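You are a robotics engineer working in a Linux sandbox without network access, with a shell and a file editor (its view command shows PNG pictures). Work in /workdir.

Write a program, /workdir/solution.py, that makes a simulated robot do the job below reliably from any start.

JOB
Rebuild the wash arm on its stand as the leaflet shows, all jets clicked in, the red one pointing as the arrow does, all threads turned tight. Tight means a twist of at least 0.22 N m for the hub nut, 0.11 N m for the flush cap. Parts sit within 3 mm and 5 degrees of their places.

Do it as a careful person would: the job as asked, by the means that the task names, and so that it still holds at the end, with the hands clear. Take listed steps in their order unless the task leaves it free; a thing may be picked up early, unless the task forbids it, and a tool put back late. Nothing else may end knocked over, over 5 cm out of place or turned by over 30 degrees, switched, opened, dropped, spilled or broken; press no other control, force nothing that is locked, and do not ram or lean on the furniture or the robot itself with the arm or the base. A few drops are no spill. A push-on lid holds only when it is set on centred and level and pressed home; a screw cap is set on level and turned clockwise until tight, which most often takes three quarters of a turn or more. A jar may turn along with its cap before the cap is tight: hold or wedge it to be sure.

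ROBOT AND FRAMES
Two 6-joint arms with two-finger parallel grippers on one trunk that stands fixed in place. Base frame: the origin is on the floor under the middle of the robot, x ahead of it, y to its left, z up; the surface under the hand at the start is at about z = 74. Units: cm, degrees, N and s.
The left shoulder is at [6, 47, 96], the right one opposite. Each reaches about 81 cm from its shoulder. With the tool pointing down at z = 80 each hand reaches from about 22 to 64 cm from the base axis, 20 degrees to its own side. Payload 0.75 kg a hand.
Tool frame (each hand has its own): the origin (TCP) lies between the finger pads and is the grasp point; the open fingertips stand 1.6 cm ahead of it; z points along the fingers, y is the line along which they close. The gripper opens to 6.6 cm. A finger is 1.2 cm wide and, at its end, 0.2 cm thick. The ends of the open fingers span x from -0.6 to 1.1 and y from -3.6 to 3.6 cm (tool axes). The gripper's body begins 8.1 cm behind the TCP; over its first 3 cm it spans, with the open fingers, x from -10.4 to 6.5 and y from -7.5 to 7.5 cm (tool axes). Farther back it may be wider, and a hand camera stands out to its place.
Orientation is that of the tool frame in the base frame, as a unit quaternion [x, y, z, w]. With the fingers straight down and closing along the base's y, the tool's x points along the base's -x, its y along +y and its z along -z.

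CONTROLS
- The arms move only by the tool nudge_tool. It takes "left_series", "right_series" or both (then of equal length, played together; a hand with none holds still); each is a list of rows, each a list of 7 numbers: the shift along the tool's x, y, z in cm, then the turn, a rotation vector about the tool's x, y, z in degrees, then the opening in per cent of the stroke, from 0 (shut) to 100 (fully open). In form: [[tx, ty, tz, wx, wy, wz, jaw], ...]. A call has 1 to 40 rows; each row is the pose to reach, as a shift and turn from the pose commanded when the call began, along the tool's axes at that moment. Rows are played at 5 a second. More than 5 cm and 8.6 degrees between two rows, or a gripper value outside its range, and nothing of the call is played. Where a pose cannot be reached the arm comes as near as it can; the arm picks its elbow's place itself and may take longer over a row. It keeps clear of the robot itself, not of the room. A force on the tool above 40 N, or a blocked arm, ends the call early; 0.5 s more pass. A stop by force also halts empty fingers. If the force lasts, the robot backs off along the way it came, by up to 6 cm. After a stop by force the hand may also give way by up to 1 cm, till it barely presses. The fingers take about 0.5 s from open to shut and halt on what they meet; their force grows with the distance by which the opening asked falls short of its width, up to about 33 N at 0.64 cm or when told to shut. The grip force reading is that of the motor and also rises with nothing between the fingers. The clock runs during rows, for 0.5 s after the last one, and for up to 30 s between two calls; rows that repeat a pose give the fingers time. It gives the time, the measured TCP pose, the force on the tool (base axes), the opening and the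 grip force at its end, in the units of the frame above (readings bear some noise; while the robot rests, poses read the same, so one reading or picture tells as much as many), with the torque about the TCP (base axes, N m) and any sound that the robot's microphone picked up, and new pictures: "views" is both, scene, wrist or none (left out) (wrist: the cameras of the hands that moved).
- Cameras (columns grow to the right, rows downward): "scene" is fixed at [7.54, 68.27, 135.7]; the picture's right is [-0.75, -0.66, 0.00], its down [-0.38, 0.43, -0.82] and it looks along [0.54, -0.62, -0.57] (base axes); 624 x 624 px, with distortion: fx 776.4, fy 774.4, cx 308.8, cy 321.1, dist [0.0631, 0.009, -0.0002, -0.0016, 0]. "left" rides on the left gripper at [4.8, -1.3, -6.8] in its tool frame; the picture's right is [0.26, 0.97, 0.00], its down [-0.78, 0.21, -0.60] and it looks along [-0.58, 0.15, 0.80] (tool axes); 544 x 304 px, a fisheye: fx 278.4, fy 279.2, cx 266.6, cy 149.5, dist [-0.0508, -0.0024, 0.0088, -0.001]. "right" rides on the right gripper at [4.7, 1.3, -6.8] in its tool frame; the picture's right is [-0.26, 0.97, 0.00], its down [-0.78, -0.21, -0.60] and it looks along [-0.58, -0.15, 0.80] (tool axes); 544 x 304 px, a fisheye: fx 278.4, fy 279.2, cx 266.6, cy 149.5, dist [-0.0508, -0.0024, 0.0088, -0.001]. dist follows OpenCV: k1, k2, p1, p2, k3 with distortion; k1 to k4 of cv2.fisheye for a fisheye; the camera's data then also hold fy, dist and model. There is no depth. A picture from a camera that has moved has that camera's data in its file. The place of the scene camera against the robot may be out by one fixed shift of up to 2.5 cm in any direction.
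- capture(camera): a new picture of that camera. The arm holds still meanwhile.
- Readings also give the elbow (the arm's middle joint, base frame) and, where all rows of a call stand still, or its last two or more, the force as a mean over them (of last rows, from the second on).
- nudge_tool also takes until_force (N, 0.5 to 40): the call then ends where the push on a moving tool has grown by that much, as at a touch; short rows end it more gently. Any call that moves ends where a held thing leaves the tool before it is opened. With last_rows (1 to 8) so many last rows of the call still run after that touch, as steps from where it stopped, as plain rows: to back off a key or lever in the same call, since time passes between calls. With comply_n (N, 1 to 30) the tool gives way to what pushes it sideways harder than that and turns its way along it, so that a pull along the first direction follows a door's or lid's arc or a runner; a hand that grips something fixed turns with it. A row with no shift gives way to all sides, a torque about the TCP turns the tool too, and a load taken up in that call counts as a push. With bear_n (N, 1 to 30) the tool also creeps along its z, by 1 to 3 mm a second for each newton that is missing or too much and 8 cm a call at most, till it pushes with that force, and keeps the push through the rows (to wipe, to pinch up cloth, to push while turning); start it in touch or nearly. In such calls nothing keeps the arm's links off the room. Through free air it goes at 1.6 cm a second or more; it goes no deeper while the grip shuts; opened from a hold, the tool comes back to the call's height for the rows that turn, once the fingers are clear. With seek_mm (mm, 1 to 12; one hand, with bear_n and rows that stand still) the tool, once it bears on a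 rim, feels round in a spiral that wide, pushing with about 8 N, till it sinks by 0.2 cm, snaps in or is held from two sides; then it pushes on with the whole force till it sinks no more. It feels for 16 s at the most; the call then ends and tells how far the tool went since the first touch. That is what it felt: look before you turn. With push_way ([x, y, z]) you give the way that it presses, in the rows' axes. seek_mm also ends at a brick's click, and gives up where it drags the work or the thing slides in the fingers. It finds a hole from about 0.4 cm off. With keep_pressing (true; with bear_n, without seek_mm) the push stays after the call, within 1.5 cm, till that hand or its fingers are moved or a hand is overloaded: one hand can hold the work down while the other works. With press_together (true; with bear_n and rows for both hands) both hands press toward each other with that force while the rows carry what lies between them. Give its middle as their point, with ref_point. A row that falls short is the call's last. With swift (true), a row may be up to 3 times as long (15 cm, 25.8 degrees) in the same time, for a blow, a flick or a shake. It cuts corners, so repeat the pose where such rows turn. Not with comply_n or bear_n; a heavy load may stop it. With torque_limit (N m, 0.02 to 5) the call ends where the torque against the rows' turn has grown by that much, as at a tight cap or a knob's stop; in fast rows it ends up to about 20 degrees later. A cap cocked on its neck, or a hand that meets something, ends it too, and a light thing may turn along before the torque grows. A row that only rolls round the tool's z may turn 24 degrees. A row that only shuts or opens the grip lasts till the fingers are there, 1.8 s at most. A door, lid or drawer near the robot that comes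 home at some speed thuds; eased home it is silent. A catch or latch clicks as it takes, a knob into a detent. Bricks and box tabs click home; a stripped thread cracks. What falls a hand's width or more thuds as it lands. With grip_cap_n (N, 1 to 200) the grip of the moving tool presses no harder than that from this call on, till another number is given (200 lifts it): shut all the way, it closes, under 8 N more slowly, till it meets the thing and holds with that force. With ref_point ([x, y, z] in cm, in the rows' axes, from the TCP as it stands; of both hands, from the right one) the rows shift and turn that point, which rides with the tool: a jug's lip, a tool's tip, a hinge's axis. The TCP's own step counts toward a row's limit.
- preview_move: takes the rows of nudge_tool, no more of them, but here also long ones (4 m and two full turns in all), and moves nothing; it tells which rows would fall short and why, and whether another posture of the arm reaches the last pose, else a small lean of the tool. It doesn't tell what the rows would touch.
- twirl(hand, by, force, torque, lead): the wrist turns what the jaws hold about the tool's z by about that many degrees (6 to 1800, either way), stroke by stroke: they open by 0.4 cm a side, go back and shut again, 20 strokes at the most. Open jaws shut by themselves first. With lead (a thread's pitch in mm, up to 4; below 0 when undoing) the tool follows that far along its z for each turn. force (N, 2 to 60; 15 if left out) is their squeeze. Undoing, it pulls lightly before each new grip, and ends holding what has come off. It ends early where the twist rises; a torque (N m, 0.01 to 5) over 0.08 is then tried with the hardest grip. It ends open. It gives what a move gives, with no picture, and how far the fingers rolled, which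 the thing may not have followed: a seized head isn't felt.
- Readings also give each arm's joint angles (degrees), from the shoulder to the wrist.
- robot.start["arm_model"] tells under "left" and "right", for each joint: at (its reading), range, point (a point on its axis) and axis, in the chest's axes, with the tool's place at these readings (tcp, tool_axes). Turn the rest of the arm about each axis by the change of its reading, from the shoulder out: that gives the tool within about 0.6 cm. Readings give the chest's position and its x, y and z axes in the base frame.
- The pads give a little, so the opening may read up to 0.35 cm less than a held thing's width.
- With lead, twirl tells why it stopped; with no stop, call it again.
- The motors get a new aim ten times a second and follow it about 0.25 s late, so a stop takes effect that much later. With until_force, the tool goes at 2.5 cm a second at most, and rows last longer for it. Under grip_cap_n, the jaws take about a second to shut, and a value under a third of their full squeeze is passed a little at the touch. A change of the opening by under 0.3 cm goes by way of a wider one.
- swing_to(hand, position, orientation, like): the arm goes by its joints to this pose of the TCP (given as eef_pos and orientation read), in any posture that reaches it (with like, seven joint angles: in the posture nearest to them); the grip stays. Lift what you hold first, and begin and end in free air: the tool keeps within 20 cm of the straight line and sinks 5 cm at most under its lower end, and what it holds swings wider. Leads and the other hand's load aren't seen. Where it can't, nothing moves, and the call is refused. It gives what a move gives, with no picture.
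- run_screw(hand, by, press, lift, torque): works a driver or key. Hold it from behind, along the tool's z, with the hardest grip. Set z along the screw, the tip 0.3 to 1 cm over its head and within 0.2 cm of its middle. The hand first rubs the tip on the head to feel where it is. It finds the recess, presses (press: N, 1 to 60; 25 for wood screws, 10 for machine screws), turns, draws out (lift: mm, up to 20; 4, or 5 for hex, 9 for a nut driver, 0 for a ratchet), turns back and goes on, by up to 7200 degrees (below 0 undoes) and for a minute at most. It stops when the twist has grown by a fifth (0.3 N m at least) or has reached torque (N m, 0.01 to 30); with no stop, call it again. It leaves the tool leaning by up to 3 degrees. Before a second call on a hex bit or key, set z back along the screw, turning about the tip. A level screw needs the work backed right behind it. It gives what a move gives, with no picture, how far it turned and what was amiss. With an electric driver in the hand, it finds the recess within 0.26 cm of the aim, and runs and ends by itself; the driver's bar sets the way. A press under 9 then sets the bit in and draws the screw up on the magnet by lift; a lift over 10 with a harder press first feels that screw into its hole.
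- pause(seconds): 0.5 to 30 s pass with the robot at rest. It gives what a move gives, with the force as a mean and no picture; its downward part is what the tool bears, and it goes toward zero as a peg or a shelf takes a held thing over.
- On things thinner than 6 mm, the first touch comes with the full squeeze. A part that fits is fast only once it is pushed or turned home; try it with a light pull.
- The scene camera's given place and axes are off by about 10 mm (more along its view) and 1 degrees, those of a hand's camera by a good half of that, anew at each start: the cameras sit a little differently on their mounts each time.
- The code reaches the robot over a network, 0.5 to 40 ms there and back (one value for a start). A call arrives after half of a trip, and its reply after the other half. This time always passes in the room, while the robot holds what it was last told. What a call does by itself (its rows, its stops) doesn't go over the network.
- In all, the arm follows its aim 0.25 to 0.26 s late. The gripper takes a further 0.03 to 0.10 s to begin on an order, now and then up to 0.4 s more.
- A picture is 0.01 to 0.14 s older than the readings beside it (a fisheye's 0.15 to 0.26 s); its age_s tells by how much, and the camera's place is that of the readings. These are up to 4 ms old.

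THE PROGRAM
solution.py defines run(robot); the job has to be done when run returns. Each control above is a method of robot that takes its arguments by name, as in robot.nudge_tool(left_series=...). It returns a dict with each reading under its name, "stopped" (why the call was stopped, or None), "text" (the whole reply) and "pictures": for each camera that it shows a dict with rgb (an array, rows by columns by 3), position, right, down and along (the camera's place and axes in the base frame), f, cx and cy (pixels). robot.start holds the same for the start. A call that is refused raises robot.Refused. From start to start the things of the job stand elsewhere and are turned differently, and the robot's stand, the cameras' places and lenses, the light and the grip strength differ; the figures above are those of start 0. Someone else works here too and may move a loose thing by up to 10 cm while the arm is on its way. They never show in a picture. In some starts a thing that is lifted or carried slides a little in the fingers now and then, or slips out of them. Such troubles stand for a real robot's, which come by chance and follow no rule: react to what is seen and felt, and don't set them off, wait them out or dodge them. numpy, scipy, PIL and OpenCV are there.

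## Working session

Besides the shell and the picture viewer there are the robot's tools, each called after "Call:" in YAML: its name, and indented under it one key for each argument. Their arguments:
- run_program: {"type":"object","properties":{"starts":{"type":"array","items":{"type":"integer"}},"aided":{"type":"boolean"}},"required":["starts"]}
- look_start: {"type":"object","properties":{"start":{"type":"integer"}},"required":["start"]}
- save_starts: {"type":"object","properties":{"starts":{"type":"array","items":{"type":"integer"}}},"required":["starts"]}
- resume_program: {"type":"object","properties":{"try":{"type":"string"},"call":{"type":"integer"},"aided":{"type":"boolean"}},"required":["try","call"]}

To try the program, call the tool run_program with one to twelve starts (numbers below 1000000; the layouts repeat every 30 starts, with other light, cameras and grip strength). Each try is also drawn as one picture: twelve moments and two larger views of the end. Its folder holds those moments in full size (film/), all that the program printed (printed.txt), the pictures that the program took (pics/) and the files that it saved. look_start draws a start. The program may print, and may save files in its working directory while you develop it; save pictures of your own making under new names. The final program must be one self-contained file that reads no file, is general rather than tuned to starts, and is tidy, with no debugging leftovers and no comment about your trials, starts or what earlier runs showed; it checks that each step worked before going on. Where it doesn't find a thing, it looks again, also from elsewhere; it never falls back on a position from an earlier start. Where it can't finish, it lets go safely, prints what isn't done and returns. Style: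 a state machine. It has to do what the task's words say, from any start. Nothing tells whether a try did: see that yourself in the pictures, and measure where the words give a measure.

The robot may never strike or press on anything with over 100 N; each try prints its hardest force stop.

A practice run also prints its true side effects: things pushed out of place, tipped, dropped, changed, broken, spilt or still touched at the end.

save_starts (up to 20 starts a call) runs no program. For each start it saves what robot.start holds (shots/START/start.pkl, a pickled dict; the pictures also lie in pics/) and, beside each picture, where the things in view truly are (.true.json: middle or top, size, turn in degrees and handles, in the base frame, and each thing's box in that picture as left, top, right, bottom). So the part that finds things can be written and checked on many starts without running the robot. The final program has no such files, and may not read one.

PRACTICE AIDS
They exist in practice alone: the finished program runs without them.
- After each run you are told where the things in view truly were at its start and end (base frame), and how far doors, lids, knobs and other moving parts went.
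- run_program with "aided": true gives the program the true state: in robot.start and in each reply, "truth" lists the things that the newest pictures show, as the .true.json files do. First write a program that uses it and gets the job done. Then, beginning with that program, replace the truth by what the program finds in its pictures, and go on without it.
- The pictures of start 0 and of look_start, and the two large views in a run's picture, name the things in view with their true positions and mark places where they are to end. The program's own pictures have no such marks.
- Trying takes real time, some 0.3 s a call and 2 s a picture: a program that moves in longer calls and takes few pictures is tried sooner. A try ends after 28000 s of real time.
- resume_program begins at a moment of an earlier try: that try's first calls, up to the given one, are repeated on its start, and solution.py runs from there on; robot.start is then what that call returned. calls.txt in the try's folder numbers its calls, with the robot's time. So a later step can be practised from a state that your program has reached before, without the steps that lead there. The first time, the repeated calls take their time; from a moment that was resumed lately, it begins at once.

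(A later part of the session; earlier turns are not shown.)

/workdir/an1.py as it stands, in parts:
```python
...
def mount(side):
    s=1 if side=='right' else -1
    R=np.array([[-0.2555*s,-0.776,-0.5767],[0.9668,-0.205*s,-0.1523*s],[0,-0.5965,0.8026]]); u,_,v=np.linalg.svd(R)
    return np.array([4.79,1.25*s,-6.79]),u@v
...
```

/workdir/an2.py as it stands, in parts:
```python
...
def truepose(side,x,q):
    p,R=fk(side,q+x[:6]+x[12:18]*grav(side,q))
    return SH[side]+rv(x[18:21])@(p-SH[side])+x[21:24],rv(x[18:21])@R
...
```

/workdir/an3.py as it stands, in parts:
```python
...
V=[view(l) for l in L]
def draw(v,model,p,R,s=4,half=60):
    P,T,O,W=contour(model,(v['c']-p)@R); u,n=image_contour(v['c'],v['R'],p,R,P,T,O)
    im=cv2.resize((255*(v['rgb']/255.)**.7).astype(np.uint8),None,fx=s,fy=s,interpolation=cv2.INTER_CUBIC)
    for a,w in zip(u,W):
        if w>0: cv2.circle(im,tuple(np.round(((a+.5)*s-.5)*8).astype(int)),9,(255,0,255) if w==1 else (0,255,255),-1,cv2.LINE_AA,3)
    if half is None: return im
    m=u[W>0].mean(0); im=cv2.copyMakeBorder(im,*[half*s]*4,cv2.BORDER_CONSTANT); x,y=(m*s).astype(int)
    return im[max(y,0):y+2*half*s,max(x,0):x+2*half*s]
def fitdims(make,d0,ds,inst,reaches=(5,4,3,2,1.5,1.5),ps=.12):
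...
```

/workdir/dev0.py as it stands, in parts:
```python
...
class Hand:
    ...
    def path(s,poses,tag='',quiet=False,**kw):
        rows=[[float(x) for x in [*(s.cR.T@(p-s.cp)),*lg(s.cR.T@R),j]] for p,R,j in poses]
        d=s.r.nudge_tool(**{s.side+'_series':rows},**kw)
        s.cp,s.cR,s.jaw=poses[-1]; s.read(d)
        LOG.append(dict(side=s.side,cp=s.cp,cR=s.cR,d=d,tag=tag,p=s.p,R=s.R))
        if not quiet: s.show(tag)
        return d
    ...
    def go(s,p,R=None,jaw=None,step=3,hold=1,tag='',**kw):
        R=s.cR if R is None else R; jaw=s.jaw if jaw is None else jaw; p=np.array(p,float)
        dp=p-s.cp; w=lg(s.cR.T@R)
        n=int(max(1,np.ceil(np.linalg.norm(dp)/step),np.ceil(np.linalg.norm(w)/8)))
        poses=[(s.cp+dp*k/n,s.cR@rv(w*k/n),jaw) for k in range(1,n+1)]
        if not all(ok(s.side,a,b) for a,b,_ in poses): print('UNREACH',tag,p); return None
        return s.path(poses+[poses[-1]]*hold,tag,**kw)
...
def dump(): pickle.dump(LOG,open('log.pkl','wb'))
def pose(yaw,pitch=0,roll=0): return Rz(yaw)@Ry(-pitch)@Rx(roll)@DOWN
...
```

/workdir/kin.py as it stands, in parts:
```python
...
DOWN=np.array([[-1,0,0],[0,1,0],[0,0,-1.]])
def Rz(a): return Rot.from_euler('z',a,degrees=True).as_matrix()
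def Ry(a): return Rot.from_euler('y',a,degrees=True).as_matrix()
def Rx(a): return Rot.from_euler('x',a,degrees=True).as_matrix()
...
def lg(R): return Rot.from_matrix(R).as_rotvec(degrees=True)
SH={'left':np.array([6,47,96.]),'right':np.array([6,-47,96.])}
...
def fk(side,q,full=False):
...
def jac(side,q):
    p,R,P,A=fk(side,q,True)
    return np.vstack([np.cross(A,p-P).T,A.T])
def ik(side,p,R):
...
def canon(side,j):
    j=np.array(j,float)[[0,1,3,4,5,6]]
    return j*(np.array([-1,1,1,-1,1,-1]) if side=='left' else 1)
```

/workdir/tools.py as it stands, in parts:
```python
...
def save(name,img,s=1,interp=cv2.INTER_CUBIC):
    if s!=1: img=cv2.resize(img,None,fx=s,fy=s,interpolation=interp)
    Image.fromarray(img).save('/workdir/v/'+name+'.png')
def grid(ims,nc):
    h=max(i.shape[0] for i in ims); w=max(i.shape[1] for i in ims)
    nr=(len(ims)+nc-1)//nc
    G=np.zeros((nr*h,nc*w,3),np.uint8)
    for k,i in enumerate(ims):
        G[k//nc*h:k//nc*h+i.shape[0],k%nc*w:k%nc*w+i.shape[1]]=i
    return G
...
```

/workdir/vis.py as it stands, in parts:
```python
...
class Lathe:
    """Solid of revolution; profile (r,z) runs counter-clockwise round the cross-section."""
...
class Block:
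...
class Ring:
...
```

View /workdir/v/a.png

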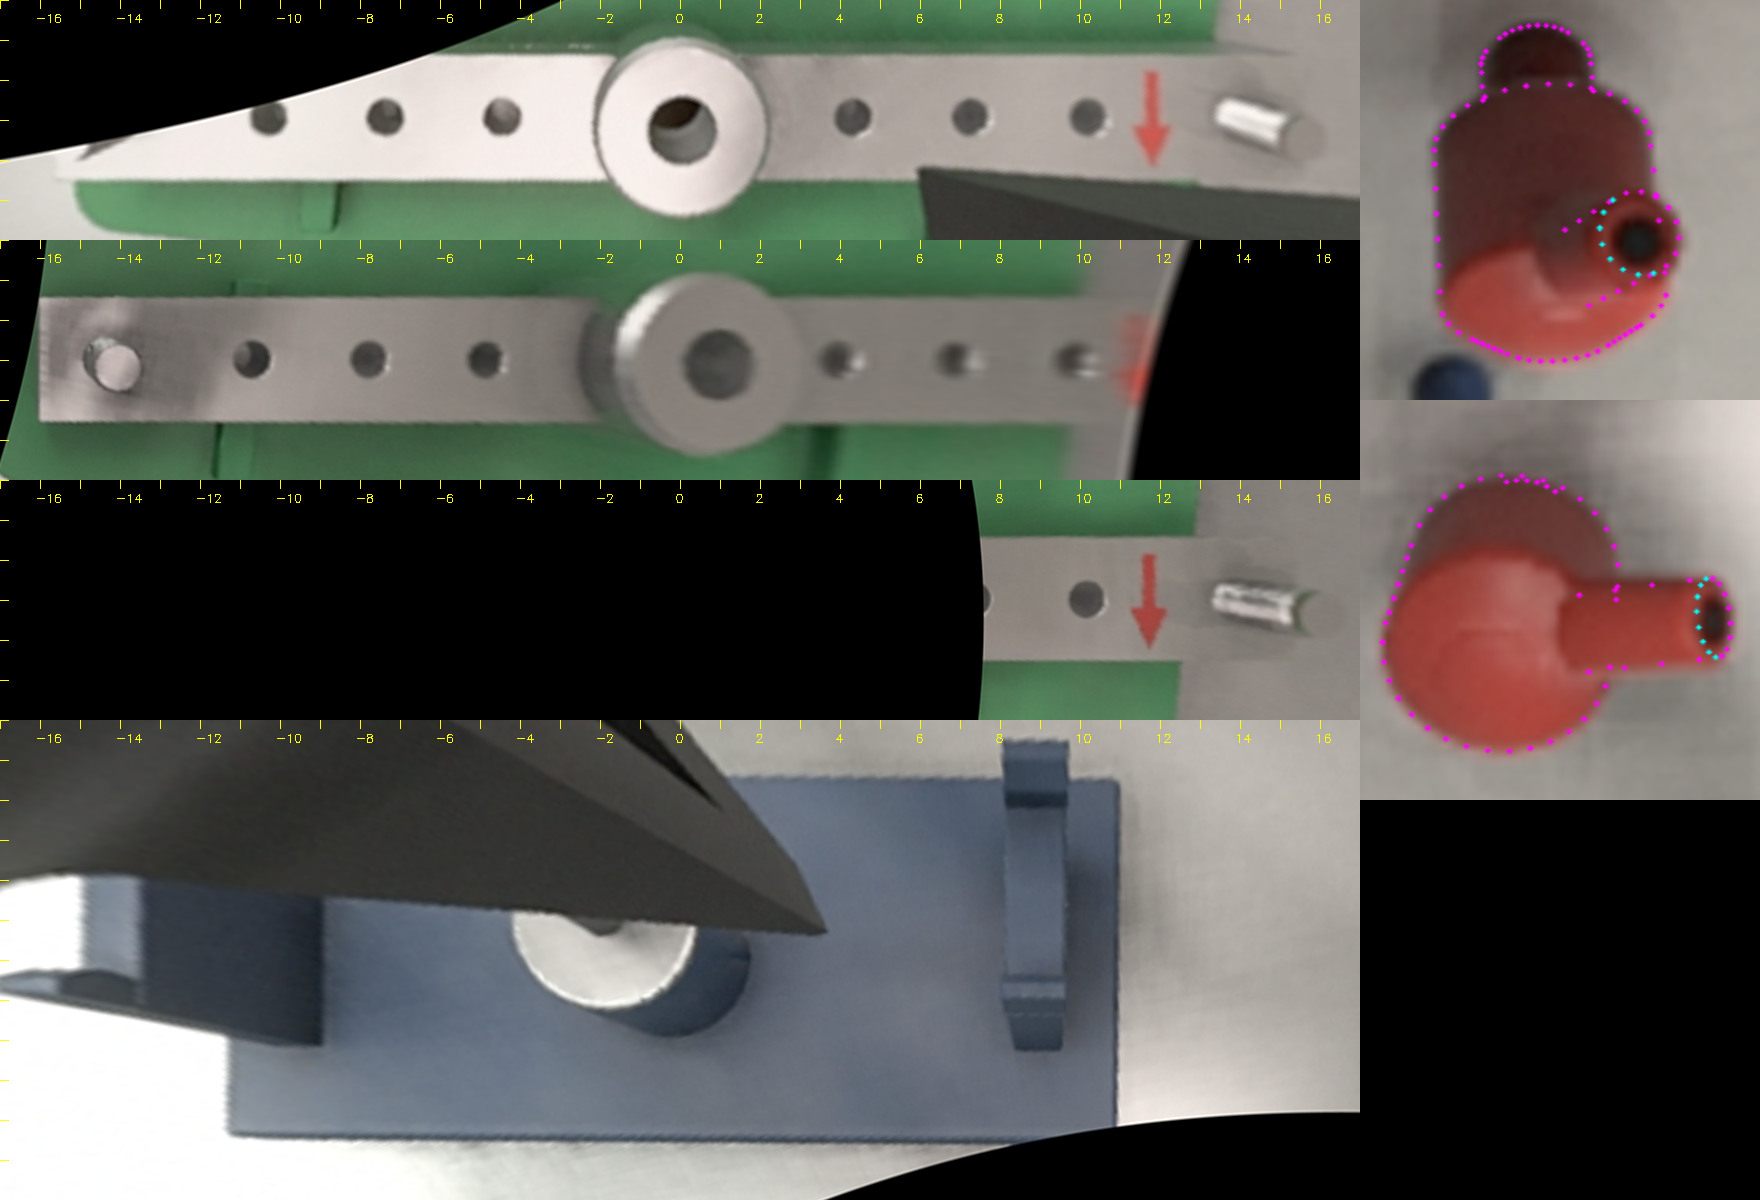

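```bash
cd /workdir; cat > an4.py <<'E'
from an3 import *
def arm(l,w,z0,zt,rh,zh,rb,h0,dh,r,xs,rs,zs,zb):
    return [Block((-l,-w,z0),(l,w,zt),n=(40,5,3)),Lathe([(rb,zb),(rh,zb),(rh,zh),(rb,zh)],crease=1)]+[Ring((s*(h0+k*dh),0,zt),r) for s in (1,-1) for k in range(3)]+[Lathe([(0,zt),(rs,zt),(rs,zs-.1),(rs-.1,zs),(0,zs)],at=(s*xs,0,0),n=16) for s in (1,-1)]
inst=[(V[i],[57.3,30.5,75.4],4,0) for i in (4,5,6,7,8,9,10,0)]
m,S=fitdims(arm,[16,1.6,0,1.7,2.2,2.4,.85,4.5,3,.47,14.2,.5,3.3,0],[.1,.1,.2,.3,.1,.3,.1,.2,.1,.05,.2,.05,.2,.2],inst,reaches=(6,4,3,2,1.5,1.5))
ims=[draw(v,m,p,R,s=2,half=None)[:480,150:950] for (v,*_),(p,R) in list(zip(inst,S))[1:5:3]]
def stand(l,w,t,rc,zc,rs,h,xc,tc,wc,hc,tl,hl):
    return [Block((-l,-w,0),(l,w,t),n=(24,10,2)),Lathe([(0,t),(rc,t),(rc,zc),(rs,zc),(rs,h-.12),(rs-.12,h),(0,h)])]+[Block((s*xc-tc,-wc,t),(s*xc+tc,wc,hc),n=(3,8,6)) for s in (1,-1)]+[Block((s*xc-tc,k*wc,hc),(s*xc+tc,k*(wc-tl),hl),n=(3,2,2)) for s in (1,-1) for k in (1,-1)]
inst=[(V[i],[41.7,1.8,74],-68,0) for i in (14,17,11,12,13,15,16)]
m,S=fitdims(stand,[11,4.5,.8,1.8,3.0,.48,9.4,9,.6,2.3,4,.5,4.9],[.1,.1,.2,.2,.5,.05,.1,.2,.1,.3,.5,.2,.5],inst,reaches=(10,8,6,4,3,2,1.5,1.5))
ims+=[draw(v,m,p,R,s=2,half=None)[:480,50:850] for (v,*_),(p,R) in list(zip(inst,S))[:2]]
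save('a',grid(ims,2))
E
python3 an4.py 2>&1 | tail -3
```

```text
dims [15.97  1.61 -0.1   1.63  2.17  2.65  0.83  4.5   3.    0.46 14.33  0.55  3.2  -0.16] pose [-0.03 -0.03 -0.01 -0.03] med 0.14105218910677397
dims [11.02  4.48  0.88  1.95  3.13  0.48  9.09  9.06  0.56  2.29  4.01  0.56  4.98] pose [-0.01  0.06  0.03 -0.46] med 0.18724222382029082
```

View /workdir/v/a.png

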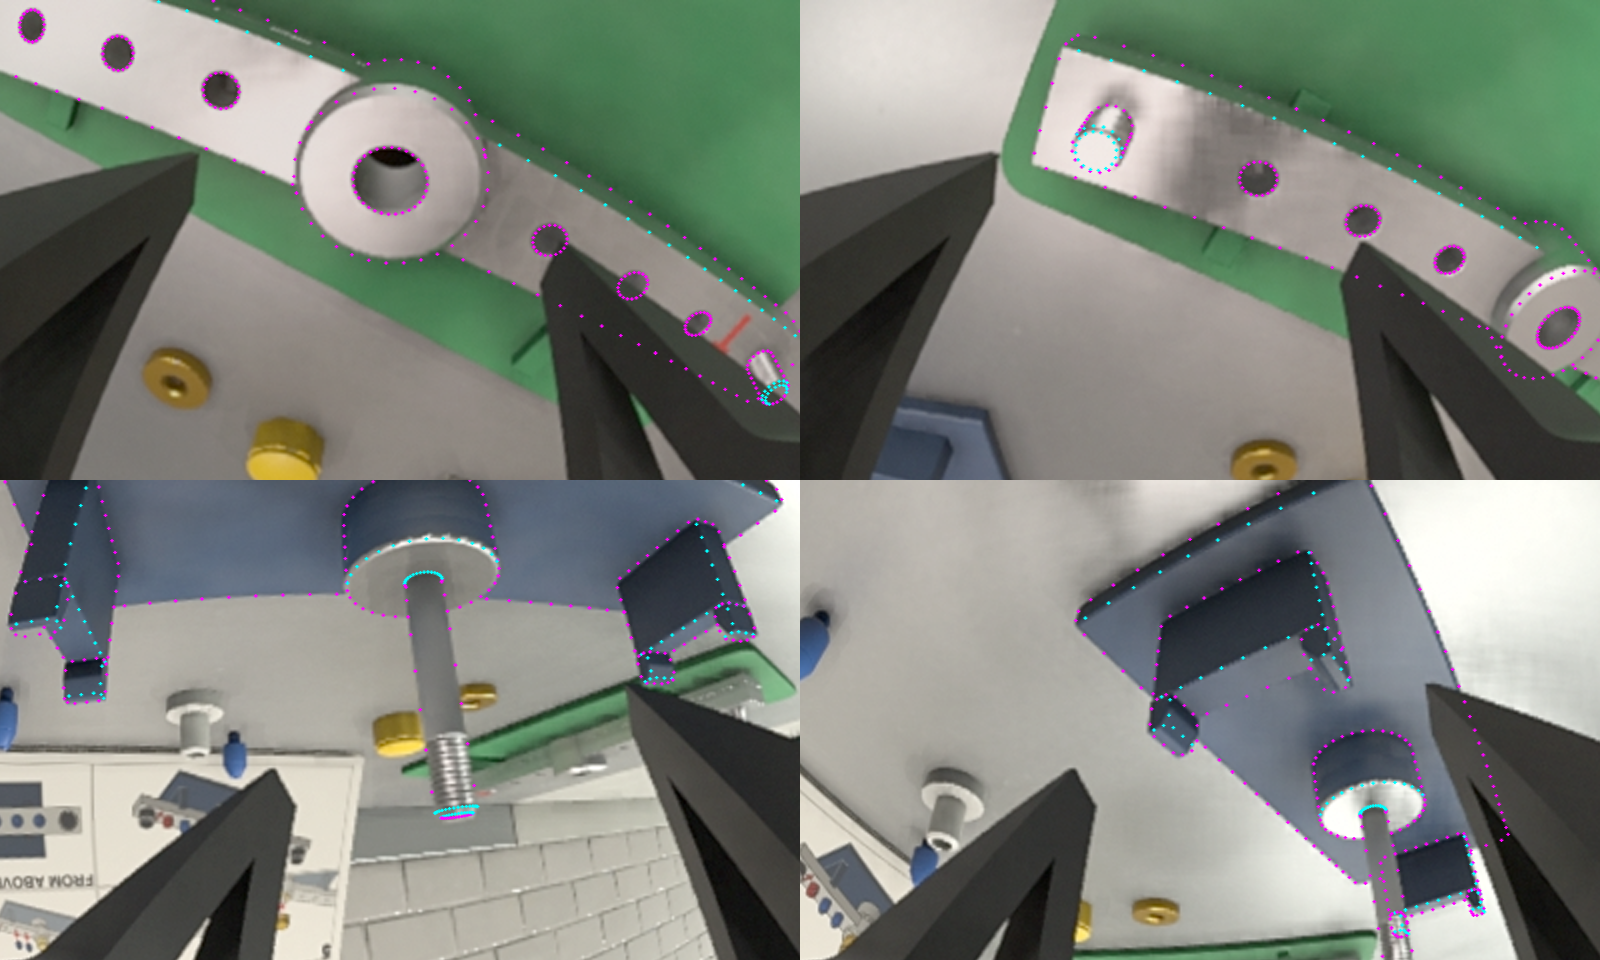

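```bash
cd /workdir; cat > solution.py <<'E'
import sys; sys.path.insert(0,'/workdir')
from dev0 import *
import io,contextlib
DB=np.array([.2,.7,-.65,.1,.25,.3])
def run(robot):
  with open('out.txt','w') as f, contextlib.redirect_stdout(f):
    L=Hand(robot,'left'); R=Hand(robot,'right'); rng=np.random.default_rng(1)
    L.go([30,30,100],DOWN)
    R.go([35,-8,90],pose(50),jaw=30)
    c=R.cp.copy()
    modes={'a1':[1,-1]*4,'a2':[2,-2]*4,'a3':[3,-3,2.5,-2.5,2,-2,1.5,-1.5,1,-1],'b15':[1.5,1.5,-1.5,-1.5,1.2,1.2,-1.2,-1.2,.9,.9,-.9,-.9,.6,.6,-.6,-.6],'a15':[1.5,-1.5]*6,'none':[0]*4}
    for name,seq in modes.items():
        for k in range(12):
            p=c+rng.uniform(-.4,.4,3); q=ik('right',p,R.cR)
            R.path([(*fk('right',q+a*DB),30) for a in seq]+[(p,R.cR,30)],tag=name)
    # snapshots inside the dither
    for a in [1.5,-1.5,1.5,-1.5,1,-1,1,-1,.5,-.5]:
        R.path([(*fk('right',q+a*DB),30)],tag='snap')
    dump()
E
```

```text
(no output)
```

Call:
run_program:
  starts: [6,14]
  aided: true

```text
start 6: the program ran to its end; ended at 205 s after 84 calls; force stops 0; side effects: none; picture: runs/006_start6/film.png
truly, at the start (base frame, cm): service stand middle [41.7, 1.8, 78.7], turned -68.0 degrees; bearing bush middle [59.8, 1.2, 75.5], turned 66.0 degrees; wash arm middle [57.3, 30.5, 77.1], turned 4.0 degrees; thrust washer middle [54.5, 16.4, 74.4], turned -32.0 degrees; hub nut middle [60.3, 15.1, 75.0], turned 169.0 degrees; flush cap middle [58.6, -16.9, 75.1], turned 116.0 degrees; flush cap middle [59.2, -24.6, 75.9], turned 24.0 degrees; spray jet middle [59.6, -9.6, 75.4], turned -51.0 degrees; spray jet middle [35.4, -25.0, 75.4], turned 13.0 degrees; spray jet middle [41.3, -17.8, 75.4], turned -81.0 degrees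; spray jet middle [57.8, -43.2, 75.4], turned 117.0 degrees; spray jet middle [64.8, 5.3, 75.4], turned 16.0 degrees; drive jet middle [36.3, -14.9, 75.4], turned -128.0 degrees; jet board middle [52.0, -31.0, 74.9], turned -90.0 degrees; arm board middle [56.7, 33.6, 74.7], turned -92.0 degrees
truly, at the end (base frame, cm): service stand middle [41.7, 1.8, 78.7], turned -68.0 degrees; bearing bush middle [59.8, 1.2, 75.5], turned 66.0 degrees; wash arm middle [57.3, 30.5, 77.1], turned 4.0 degrees; thrust washer middle [54.5, 16.4, 74.4], turned -32.0 degrees; hub nut middle [60.3, 15.1, 75.0], turned 169.0 degrees; flush cap middle [58.6, -16.9, 75.1], turned 116.0 degrees; flush cap middle [59.2, -24.6, 75.9], turned 24.0 degrees; spray jet middle [59.6, -9.6, 75.4], turned -51.0 degrees; spray jet middle [35.4, -25.0, 75.4], turned 13.0 degrees; spray jet middle [41.3, -17.8, 75.4], turned -81.0 degrees; spray jet middle [57.8, -43.2, 75.4], turned 117.0 degrees; spray jet middle [64.8, 5.3, 75.4], turned 16.0 degrees; drive jet middle [36.3, -14.9, 75.4], turned -128.0 degrees; jet board middle [52.0, -31.0, 74.9], turned -90.0 degrees; arm board middle [56.7, 33.6, 74.7], turned -92.0 degrees; wash arm leaflet middle [78.1, -3.4, 87.3], turned -87.0 degrees

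start 14: the program ran to its end; ended at 206 s after 84 calls; force stops 0; side effects: none; picture: runs/006_start14/film.png
truly, at the start (base frame, cm): service stand middle [47.2, 5.0, 78.7], turned -93.0 degrees; bearing bush middle [67.1, 37.4, 76.3], turned 0.0 degrees; wash arm middle [57.0, 24.0, 77.1], turned 0.0 degrees; thrust washer middle [35.3, 18.2, 74.4], turned -114.0 degrees; hub nut middle [47.9, 41.5, 75.0], turned -125.0 degrees; flush cap middle [40.1, -10.0, 75.1], turned 92.0 degrees; flush cap middle [59.7, -23.9, 75.9], turned -92.0 degrees; spray jet middle [48.5, -16.7, 75.4], turned -126.0 degrees; spray jet middle [54.0, -17.7, 75.4], turned -140.0 degrees; spray jet middle [62.0, -43.6, 75.4], turned -99.0 degrees; spray jet middle [67.1, -27.8, 75.4], turned 39.0 degrees; spray jet middle [59.4, -13.0, 75.4], turned -83.0 degrees; drive jet middle [40.5, -37.0, 75.6], turned -101.0 degrees; jet board middle [52.0, -31.0, 74.9], turned -90.0 degrees; arm board middle [57.0, 29.0, 74.7], turned -90.0 degrees
truly, at the end (base frame, cm): service stand middle [47.2, 5.0, 78.7], turned -93.0 degrees; bearing bush middle [67.1, 37.4, 76.3], turned 0.0 degrees; wash arm middle [57.0, 24.0, 77.1], turned 0.0 degrees; thrust washer middle [35.3, 18.2, 74.4], turned -114.0 degrees; hub nut middle [47.9, 41.5, 75.0], turned -125.0 degrees; flush cap middle [40.1, -10.0, 75.1], turned 92.0 degrees; flush cap middle [59.7, -23.9, 75.9], turned -92.0 degrees; spray jet middle [48.5, -16.7, 75.4], turned -126.0 degrees; spray jet middle [54.0, -17.7, 75.4], turned -140.0 degrees; spray jet middle [62.0, -43.6, 75.4], turned -99.0 degrees; spray jet middle [67.1, -27.8, 75.4], turned 39.0 degrees; spray jet middle [59.4, -13.0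, 75.4], turned -83.0 degrees; drive jet middle [40.5, -37.0, 75.6], turned -101.0 degrees; jet board middle [52.0, -31.0, 74.9], turned -90.0 degrees; arm board middle [57.0, 29.0, 74.7], turned -90.0 degrees
```

```bash
cd /workdir; cat > an5.py <<'E'
from tools import *; from kin import *
import sys
np.set_printoptions(precision=2,suppress=True,linewidth=200)
for run in sys.argv[1:]:
    L=pickle.load(open(run+'/log.pkl','rb')); tags=[]
    for l in L:
        if l['tag'] not in tags and l['tag']: tags.append(l['tag'])
    for t in tags:
        E=np.array([np.r_[l['p']-l['cp'],canon(l['side'],l['d'][l['side']+'_joint angles'])-ik(l['side'],l['cp'],l['cR'])] for l in L if l['tag']==t]); T=[l['d']['time'] for l in L if l['tag']==t]
        if t=='snap': print(E)
        else: print(t,'mean',E[1:].mean(0),'sd',E[1:].std(0),np.diff(T).mean().round(1))
E
python3 an5.py runs/006_start6 runs/006_start14
```

```text
a1 mean [-0.17 -0.2  -0.55  0.05  0.83 -0.28 -0.04  0.95 -0.22] sd [0.06 0.07 0.24 0.06 0.32 0.16 0.08 0.11 0.08] 2.3
a2 mean [-0.2  -0.22 -0.61  0.05  0.73 -0.03  0.02  0.7  -0.25] sd [0.07 0.06 0.1  0.08 0.11 0.2  0.1  0.13 0.14] 2.4
a3 mean [-0.18 -0.19 -0.54  0.05  0.77 -0.27 -0.05  0.91 -0.32] sd [0.05 0.08 0.14 0.08 0.1  0.18 0.05 0.15 0.13] 2.7
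b15 mean [-0.17 -0.16 -0.44  0.06  0.68 -0.32  0.01  0.93 -0.26] sd [0.08 0.06 0.1  0.1  0.12 0.11 0.09 0.07 0.12] 3.9
a15 mean [-0.21 -0.18 -0.48  0.05  0.67 -0.16  0.03  0.83 -0.26] sd [0.05 0.06 0.21 0.09 0.21 0.14 0.11 0.19 0.11] 3.2
none mean [-0.22 -0.17 -0.59  0.13  0.72 -0.08 -0.    0.65 -0.34] sd [0.12 0.12 0.3  0.12 0.4  0.42 0.   0.22 0.18] 1.5
[[-0.07 -0.35 -0.05 -0.08  0.03  0.09 -0.15  0.83 -0.63]
 [-0.18 -0.09 -1.    0.12  1.53 -0.66 -0.05  1.08  0.07]
 [-0.06 -0.5  -0.05 -0.28 -0.27  0.69 -0.05  0.33 -0.83]
 [-0.19 -0.1  -1.02  0.02  1.53 -0.56  0.15  0.98 -0.03]
 [-0.14 -0.49 -0.14 -0.08 -0.22  0.66 -0.2   0.55 -0.58]
 [-0.24 -0.01 -0.68  0.22  1.18 -0.74  0.    1.15  0.02]
 [-0.05 -0.42 -0.07 -0.18 -0.02  0.16 -0.2   0.85 -0.58]
 [-0.33 -0.11 -0.95  0.22  1.48 -0.54  0.    1.15  0.12]
 [-0.16 -0.41 -0.55 -0.18  0.43  0.44  0.05  0.48 -0.43]
 [-0.21 -0.14 -0.81  0.02  1.13 -0.21  0.15  0.73 -0.13]]
a1 mean [-0.07 -0.25 -0.58 -0.1   0.9  -0.36  0.    0.96 -0.07] sd [0.05 0.06 0.27 0.04 0.39 0.18 0.   0.09 0.04] 2.3
a2 mean [-0.06 -0.3  -0.63 -0.11  0.78 -0.1  -0.08  0.7  -0.26] sd [0.06 0.06 0.15 0.07 0.13 0.19 0.08 0.09 0.15] 2.3
a3 mean [-0.07 -0.22 -0.61 -0.08  0.87 -0.27 -0.02  0.76 -0.11] sd [0.04 0.08 0.1  0.05 0.1  0.14 0.06 0.08 0.1 ] 2.8
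b15 mean [-0.07 -0.22 -0.57 -0.09  0.78 -0.21  0.04  0.73 -0.19] sd [0.04 0.06 0.05 0.04 0.07 0.13 0.1  0.1  0.14] 3.9
a15 mean [-0.07 -0.24 -0.55 -0.11  0.76 -0.2  -0.02  0.75 -0.13] sd [0.06 0.06 0.18 0.05 0.24 0.16 0.1  0.15 0.09] 3.1
none mean [-0.03 -0.22 -0.61 -0.12  0.89 -0.28 -0.    0.7  -0.04] sd [0.11 0.13 0.26 0.12 0.36 0.37 0.   0.15 0.12] 1.5
[[-0.03 -0.33 -0.01 -0.18 -0.07  0.19 -0.15  0.63 -0.13]
 [-0.14 -0.12 -1.08 -0.08  1.73 -0.86  0.15  1.28 -0.23]
 [-0.03 -0.31 -0.04 -0.18 -0.07  0.09 -0.15  0.73 -0.03]
 [-0.17 -0.08 -1.03  0.02  1.83 -1.06  0.15  1.38 -0.03]
 [-0.07 -0.44 -0.15 -0.18 -0.02  0.26 -0.2   0.75 -0.28]
 [-0.12 -0.12 -0.89 -0.08  1.38 -0.64  0.2   0.95 -0.28]
 [-0.1  -0.38 -0.13 -0.18 -0.02  0.16  0.    0.75  0.02]
 [-0.1  -0.14 -0.87  0.02  1.48 -0.74  0.    1.15 -0.18]
 [-0.07 -0.48 -0.45 -0.18  0.33  0.24 -0.15  0.68 -0.43]
 [-0.12 -0.22 -0.71  0.02  1.03 -0.41 -0.05  0.93 -0.13]]
```

```bash
cd /workdir
cat > arm0.py <<'E'
import numpy as np, pickle
from kin import *
from an2 import truepose
from an1 import mount
np.set_printoptions(precision=2,suppress=True,linewidth=200)
LOG=[]
BAND=np.array([.2,.75,.5,.08,.22,.28]); SAG=np.array([0,.6,-.25,0,.3,0])
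def pose(yaw,pitch=0,roll=0): return Rz(yaw)@Ry(-pitch)@Rx(roll)@DOWN
def azim(side,p): return np.degrees(np.arctan2(p[1]-SH[side][1],p[0]-SH[side][0]))
class Arm:
    def __init__(s,robot,side,cal):
        s.r=robot; s.side=side; s.cal=cal; s.read(robot.start); s.cmd=s.q.copy(); s.centre=-SAG.copy(); s.jaw=min(100,s.w/.066)
    def read(s,d):
        s.d=d; s.q=ik(s.side,d[s.side+'_eef_pos'],Rot.from_quat(d[s.side+'_orientation']).as_matrix())
        s.p,s.R=truepose(s.side,s.cal,s.q); s.w=d[s.side+'_gripper_width']
    def resync(s): s.cmd=s.q-SAG; s.centre=-SAG.copy()
    def joints(s,p,R):
        a,A=np.array(p,float),R
        for _ in range(3):
            q=ik(s.side,a,A)
            if q is None:
                w=a-A[:,2]*L3-SH[s.side]; q=ik(s.side,a-w*(1-60/np.linalg.norm(w)),A); a=fk(s.side,q)[0]
            tp,tR=truepose(s.side,s.cal,q); a=a+(p-tp); A=R@tR.T@A
        q=ik(s.side,a,A); assert q is not None and q[2]>16,(p,q)
        return q
    def play(s,qs,jaw=None,tag='',**kw):
        if jaw is not None: s.jaw=jaw
        cp,cR=fk(s.side,s.cmd); rows=[]
        for q in qs:
            p,R=fk(s.side,q); rows.append([float(x) for x in [*(cR.T@(p-cp)),*lg(cR.T@R),s.jaw]])
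        q0=s.q; d=s.r.nudge_tool(**{s.side+'_series':rows},**kw); s.cmd=np.array(qs[-1]); s.read(d)
        LOG.append(dict(side=s.side,d=d,tag=tag,p=s.p,R=s.R,q=s.q,cmd=s.cmd,qs=qs,centre=s.centre.copy()))
        if d['stopped'] or 'bear_n' in kw: s.resync()
        if tag or s.extra(): s.show(tag)
        return d
    def extra(s): return [l for l in s.d['text'].split('\n') if not l.startswith(('left_','right_','time','chest','left joints','right joints'))]
    def show(s,tag):
        d=s.d; print(s.side[0],tag,'at',s.p,'off',s.cmd-s.q-s.centre,'F',d[s.side+'_wrist_force'],d[s.side+'_wrist_torque'],'w',s.w,d[s.side+'_gripper_force'],d['stopped'],d['time'],s.extra())
    def learn(s,q0,push):
        moved=s.q-q0; off=push-s.q
        s.centre=np.where(abs(moved)>.12,off-np.sign(moved)*BAND,np.clip(s.centre,off-BAND,off+BAND))
    def move(s,p,R=None,jaw=None,step=2.5,**kw):
        R=s.R if R is None else R; p=np.array(p,float); qa=s.q; qb=s.joints(p,R)
        n=int(max(1,np.ceil(np.linalg.norm(p-s.p)/step),np.ceil(abs(qb-qa).max()/6),np.ceil(np.linalg.norm(lg(R@s.R.T))/6)))
        Q=[qa+(qb-qa)*k/n for k in range(1,n+1)]
        Q=[s.joints(s.p+(p-s.p)*(k+1)/n,truepose(s.side,s.cal,q)[1]) for k,q in enumerate(Q)]
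        C=[]; prev=qa
        for q in Q: C.append(q+s.centre+BAND*np.clip((q-prev)/.15,-1,1)); prev=q
        C+=[C[-1],C[-1],qb+s.centre]
        while len(C)>40: s.play(C[:30],jaw); C=C[30:]
        return s.play(C,jaw,**kw)
    def step(s,qb,tag=''):
        q0=s.q; e=qb-q0; push=qb+s.centre+BAND*np.clip(e/.06,-1,1)
        d=s.play([push,push,qb+s.centre],tag=tag)
        err=qb-s.q
        s.centre=s.centre+np.where(abs(e)>.06,np.clip(err,-.4,.4)*.6,0)
        return d
    def settle(s,p,R,tol=.04,ztol=.1,n=8,tag=''):
        p=np.array(p,float); qb=s.joints(p,R)
        for k in range(n):
            e=p-s.p
            if np.hypot(*e[:2])<tol and abs(e[2])<ztol and np.linalg.norm(lg(R@s.R.T))<.8: break
            if np.hypot(*e[:2])<.2 and abs(e[2])<ztol:
                J=jac(s.side,s.q)[:,3:]*np.pi/180; w=np.r_[1,1,0,0,0,10]
                dq=np.linalg.lstsq(J*w[:,None],np.r_[e,np.radians(lg(R@s.R.T))]*w,rcond=None)[0]
                s.step(s.q+np.r_[0,0,0,dq])
            else: s.step(qb)
        print(s.side[0],'settle',tag,k,p-s.p,lg(R@s.R.T).round(1),s.d['time'])
    def grip(s,jaw,n=3,tag='grip',**kw): return s.play([s.cmd]*n,jaw,tag=tag,**kw)
    def cap(s,tag='',cam=None):
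        d=s.r.capture(camera=cam or s.side); LOG.append(dict(side=s.side,d=d,tag=tag,pic=cam or s.side,p=s.p,R=s.R,w=s.w,last=s.d)); return d
    def truth(s,name):
        for t in s.d.get('truth',[]):
            if name in t['name']: print('   truth',t['name'],t['centre'],t['yaw'],t['tilt'],'in tool',s.R.T@(t['centre']-s.p))
def dump(): pickle.dump(LOG,open('log.pkl','wb'))
E
cat > solution.py <<'E'
import sys; sys.path.insert(0,'/workdir')
from arm0 import *
import io,contextlib,traceback
C=pickle.load(open('/workdir/cal004.pkl','rb'))
def run(robot):
  with open('out.txt','w') as f, contextlib.redirect_stdout(f):
   try:
    L=Arm(robot,'left',C[6,'left']); R=Arm(robot,'right',C[6,'right'])
    R.move([30,-35,98],pose(20))
    rng=np.random.default_rng(0)
    L.move([34,14,86],pose(-50),jaw=90)
    for k in range(6):
        L.settle(np.array([34,14,84])+rng.uniform(-.5,.5,3),pose(-50))
    # stand by the collar
    S=np.array([41.7,1.8,74]); Rt=pose(-68,8); g=S+[0,0,3.0]
    L.move(g-Rt[:,2]*10,Rt); L.cap('stand')
    L.move(g-Rt[:,2]*2,Rt); L.settle(g,Rt,tol=.1,ztol=.2); L.cap('at')
    L.grip(0); L.cap('held'); L.truth('stand'); robot.pause(seconds=1)
    L.move(g+[0,0,2],Rt,tag='lift'); L.settle(g+[0,0,2],Rt,tol=.1,ztol=.2); L.show('lifted'); L.cap('lifted'); L.truth('stand'); L.cap('s',cam='scene')
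    T=np.array([33,-2,77.]); Rt2=pose(-68+35,8)
    L.move(T+[0,0,2],Rt2,step=1.5,tag='moved'); L.settle(T+[0,0,1],Rt2,tol=.1,ztol=.2); L.cap('moved');L.truth('stand')
    L.move(T,Rt2,step=.5); L.settle(T+[0,0,-.1],Rt2,tol=.1,ztol=.1,n=3); L.show('down'); L.grip(85); L.truth('stand')
    L.move(T-Rt2[:,2]*10,Rt2,tag='up'); L.cap('up'); L.truth('stand')
    L.move([25,10,95],pose(-50,-15)); L.cap('edge')
   except Exception: traceback.print_exc(file=f)
   dump()
E
```

```text
(no output)
```

Call:
run_program:
  starts: [6]
  aided: true

```text
start 6: the program ran to its end; ended at 54 s after 47 calls; force stops 1, the hardest at 40 N; side effects: wa stand is still touched; picture: runs/007_start6/film.png
truly, at the start (base frame, cm): service stand middle [41.7, 1.8, 78.7], turned -68.0 degrees; bearing bush middle [59.8, 1.2, 75.5], turned 66.0 degrees; wash arm middle [57.3, 30.5, 77.1], turned 4.0 degrees; thrust washer middle [54.5, 16.4, 74.4], turned -32.0 degrees; hub nut middle [60.3, 15.1, 75.0], turned 169.0 degrees; flush cap middle [58.6, -16.9, 75.1], turned 116.0 degrees; flush cap middle [59.2, -24.6, 75.9], turned 24.0 degrees; spray jet middle [59.6, -9.6, 75.4], turned -51.0 degrees; spray jet middle [35.4, -25.0, 75.4], turned 13.0 degrees; spray jet middle [41.3, -17.8, 75.4], turned -81.0 degrees; spray jet middle [57.8, -43.2, 75.4], turned 117.0 degrees; spray jet middle [64.8, 5.3, 75.4], turned 16.0 degrees; drive jet middle [36.3, -14.9, 75.4], turned -128.0 degrees; jet board middle [52.0, -31.0, 74.9], turned -90.0 degrees; arm board middle [56.7, 33.6, 74.7], turned -92.0 degrees
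truly, at the end (base frame, cm): service stand middle [40.9, 2.1, 78.7], turned -63.0 degrees; bearing bush middle [59.8, 1.2, 75.5], turned 66.0 degrees; wash arm middle [57.3, 30.5, 77.1], turned 4.0 degrees; thrust washer middle [54.5, 16.4, 74.4], turned -32.0 degrees; hub nut middle [60.3, 15.1, 75.0], turned 169.0 degrees; flush cap middle [58.6, -16.9, 75.1], turned 116.0 degrees; flush cap middle [59.2, -24.6, 75.9], turned 24.0 degrees; spray jet middle [59.6, -9.6, 75.4], turned -51.0 degrees; spray jet middle [35.4, -25.0, 75.4], turned 13.0 degrees; spray jet middle [41.3, -17.8, 75.4], turned -81.0 degrees; spray jet middle [57.8, -43.2, 75.4], turned 117.0 degrees; spray jet middle [64.8, 5.3, 75.4], turned 16.0 degrees; drive jet middle [36.3, -14.9, 75.4], turned -128.0 degrees; jet board middle [52.0, -31.0, 74.9], turned -90.0 degrees; arm board middle [56.7, 33.6, 74.7], turned -92.0 degrees; wash arm leaflet middle [78.1, -3.4, 87.3], turned -87.0 degrees
```

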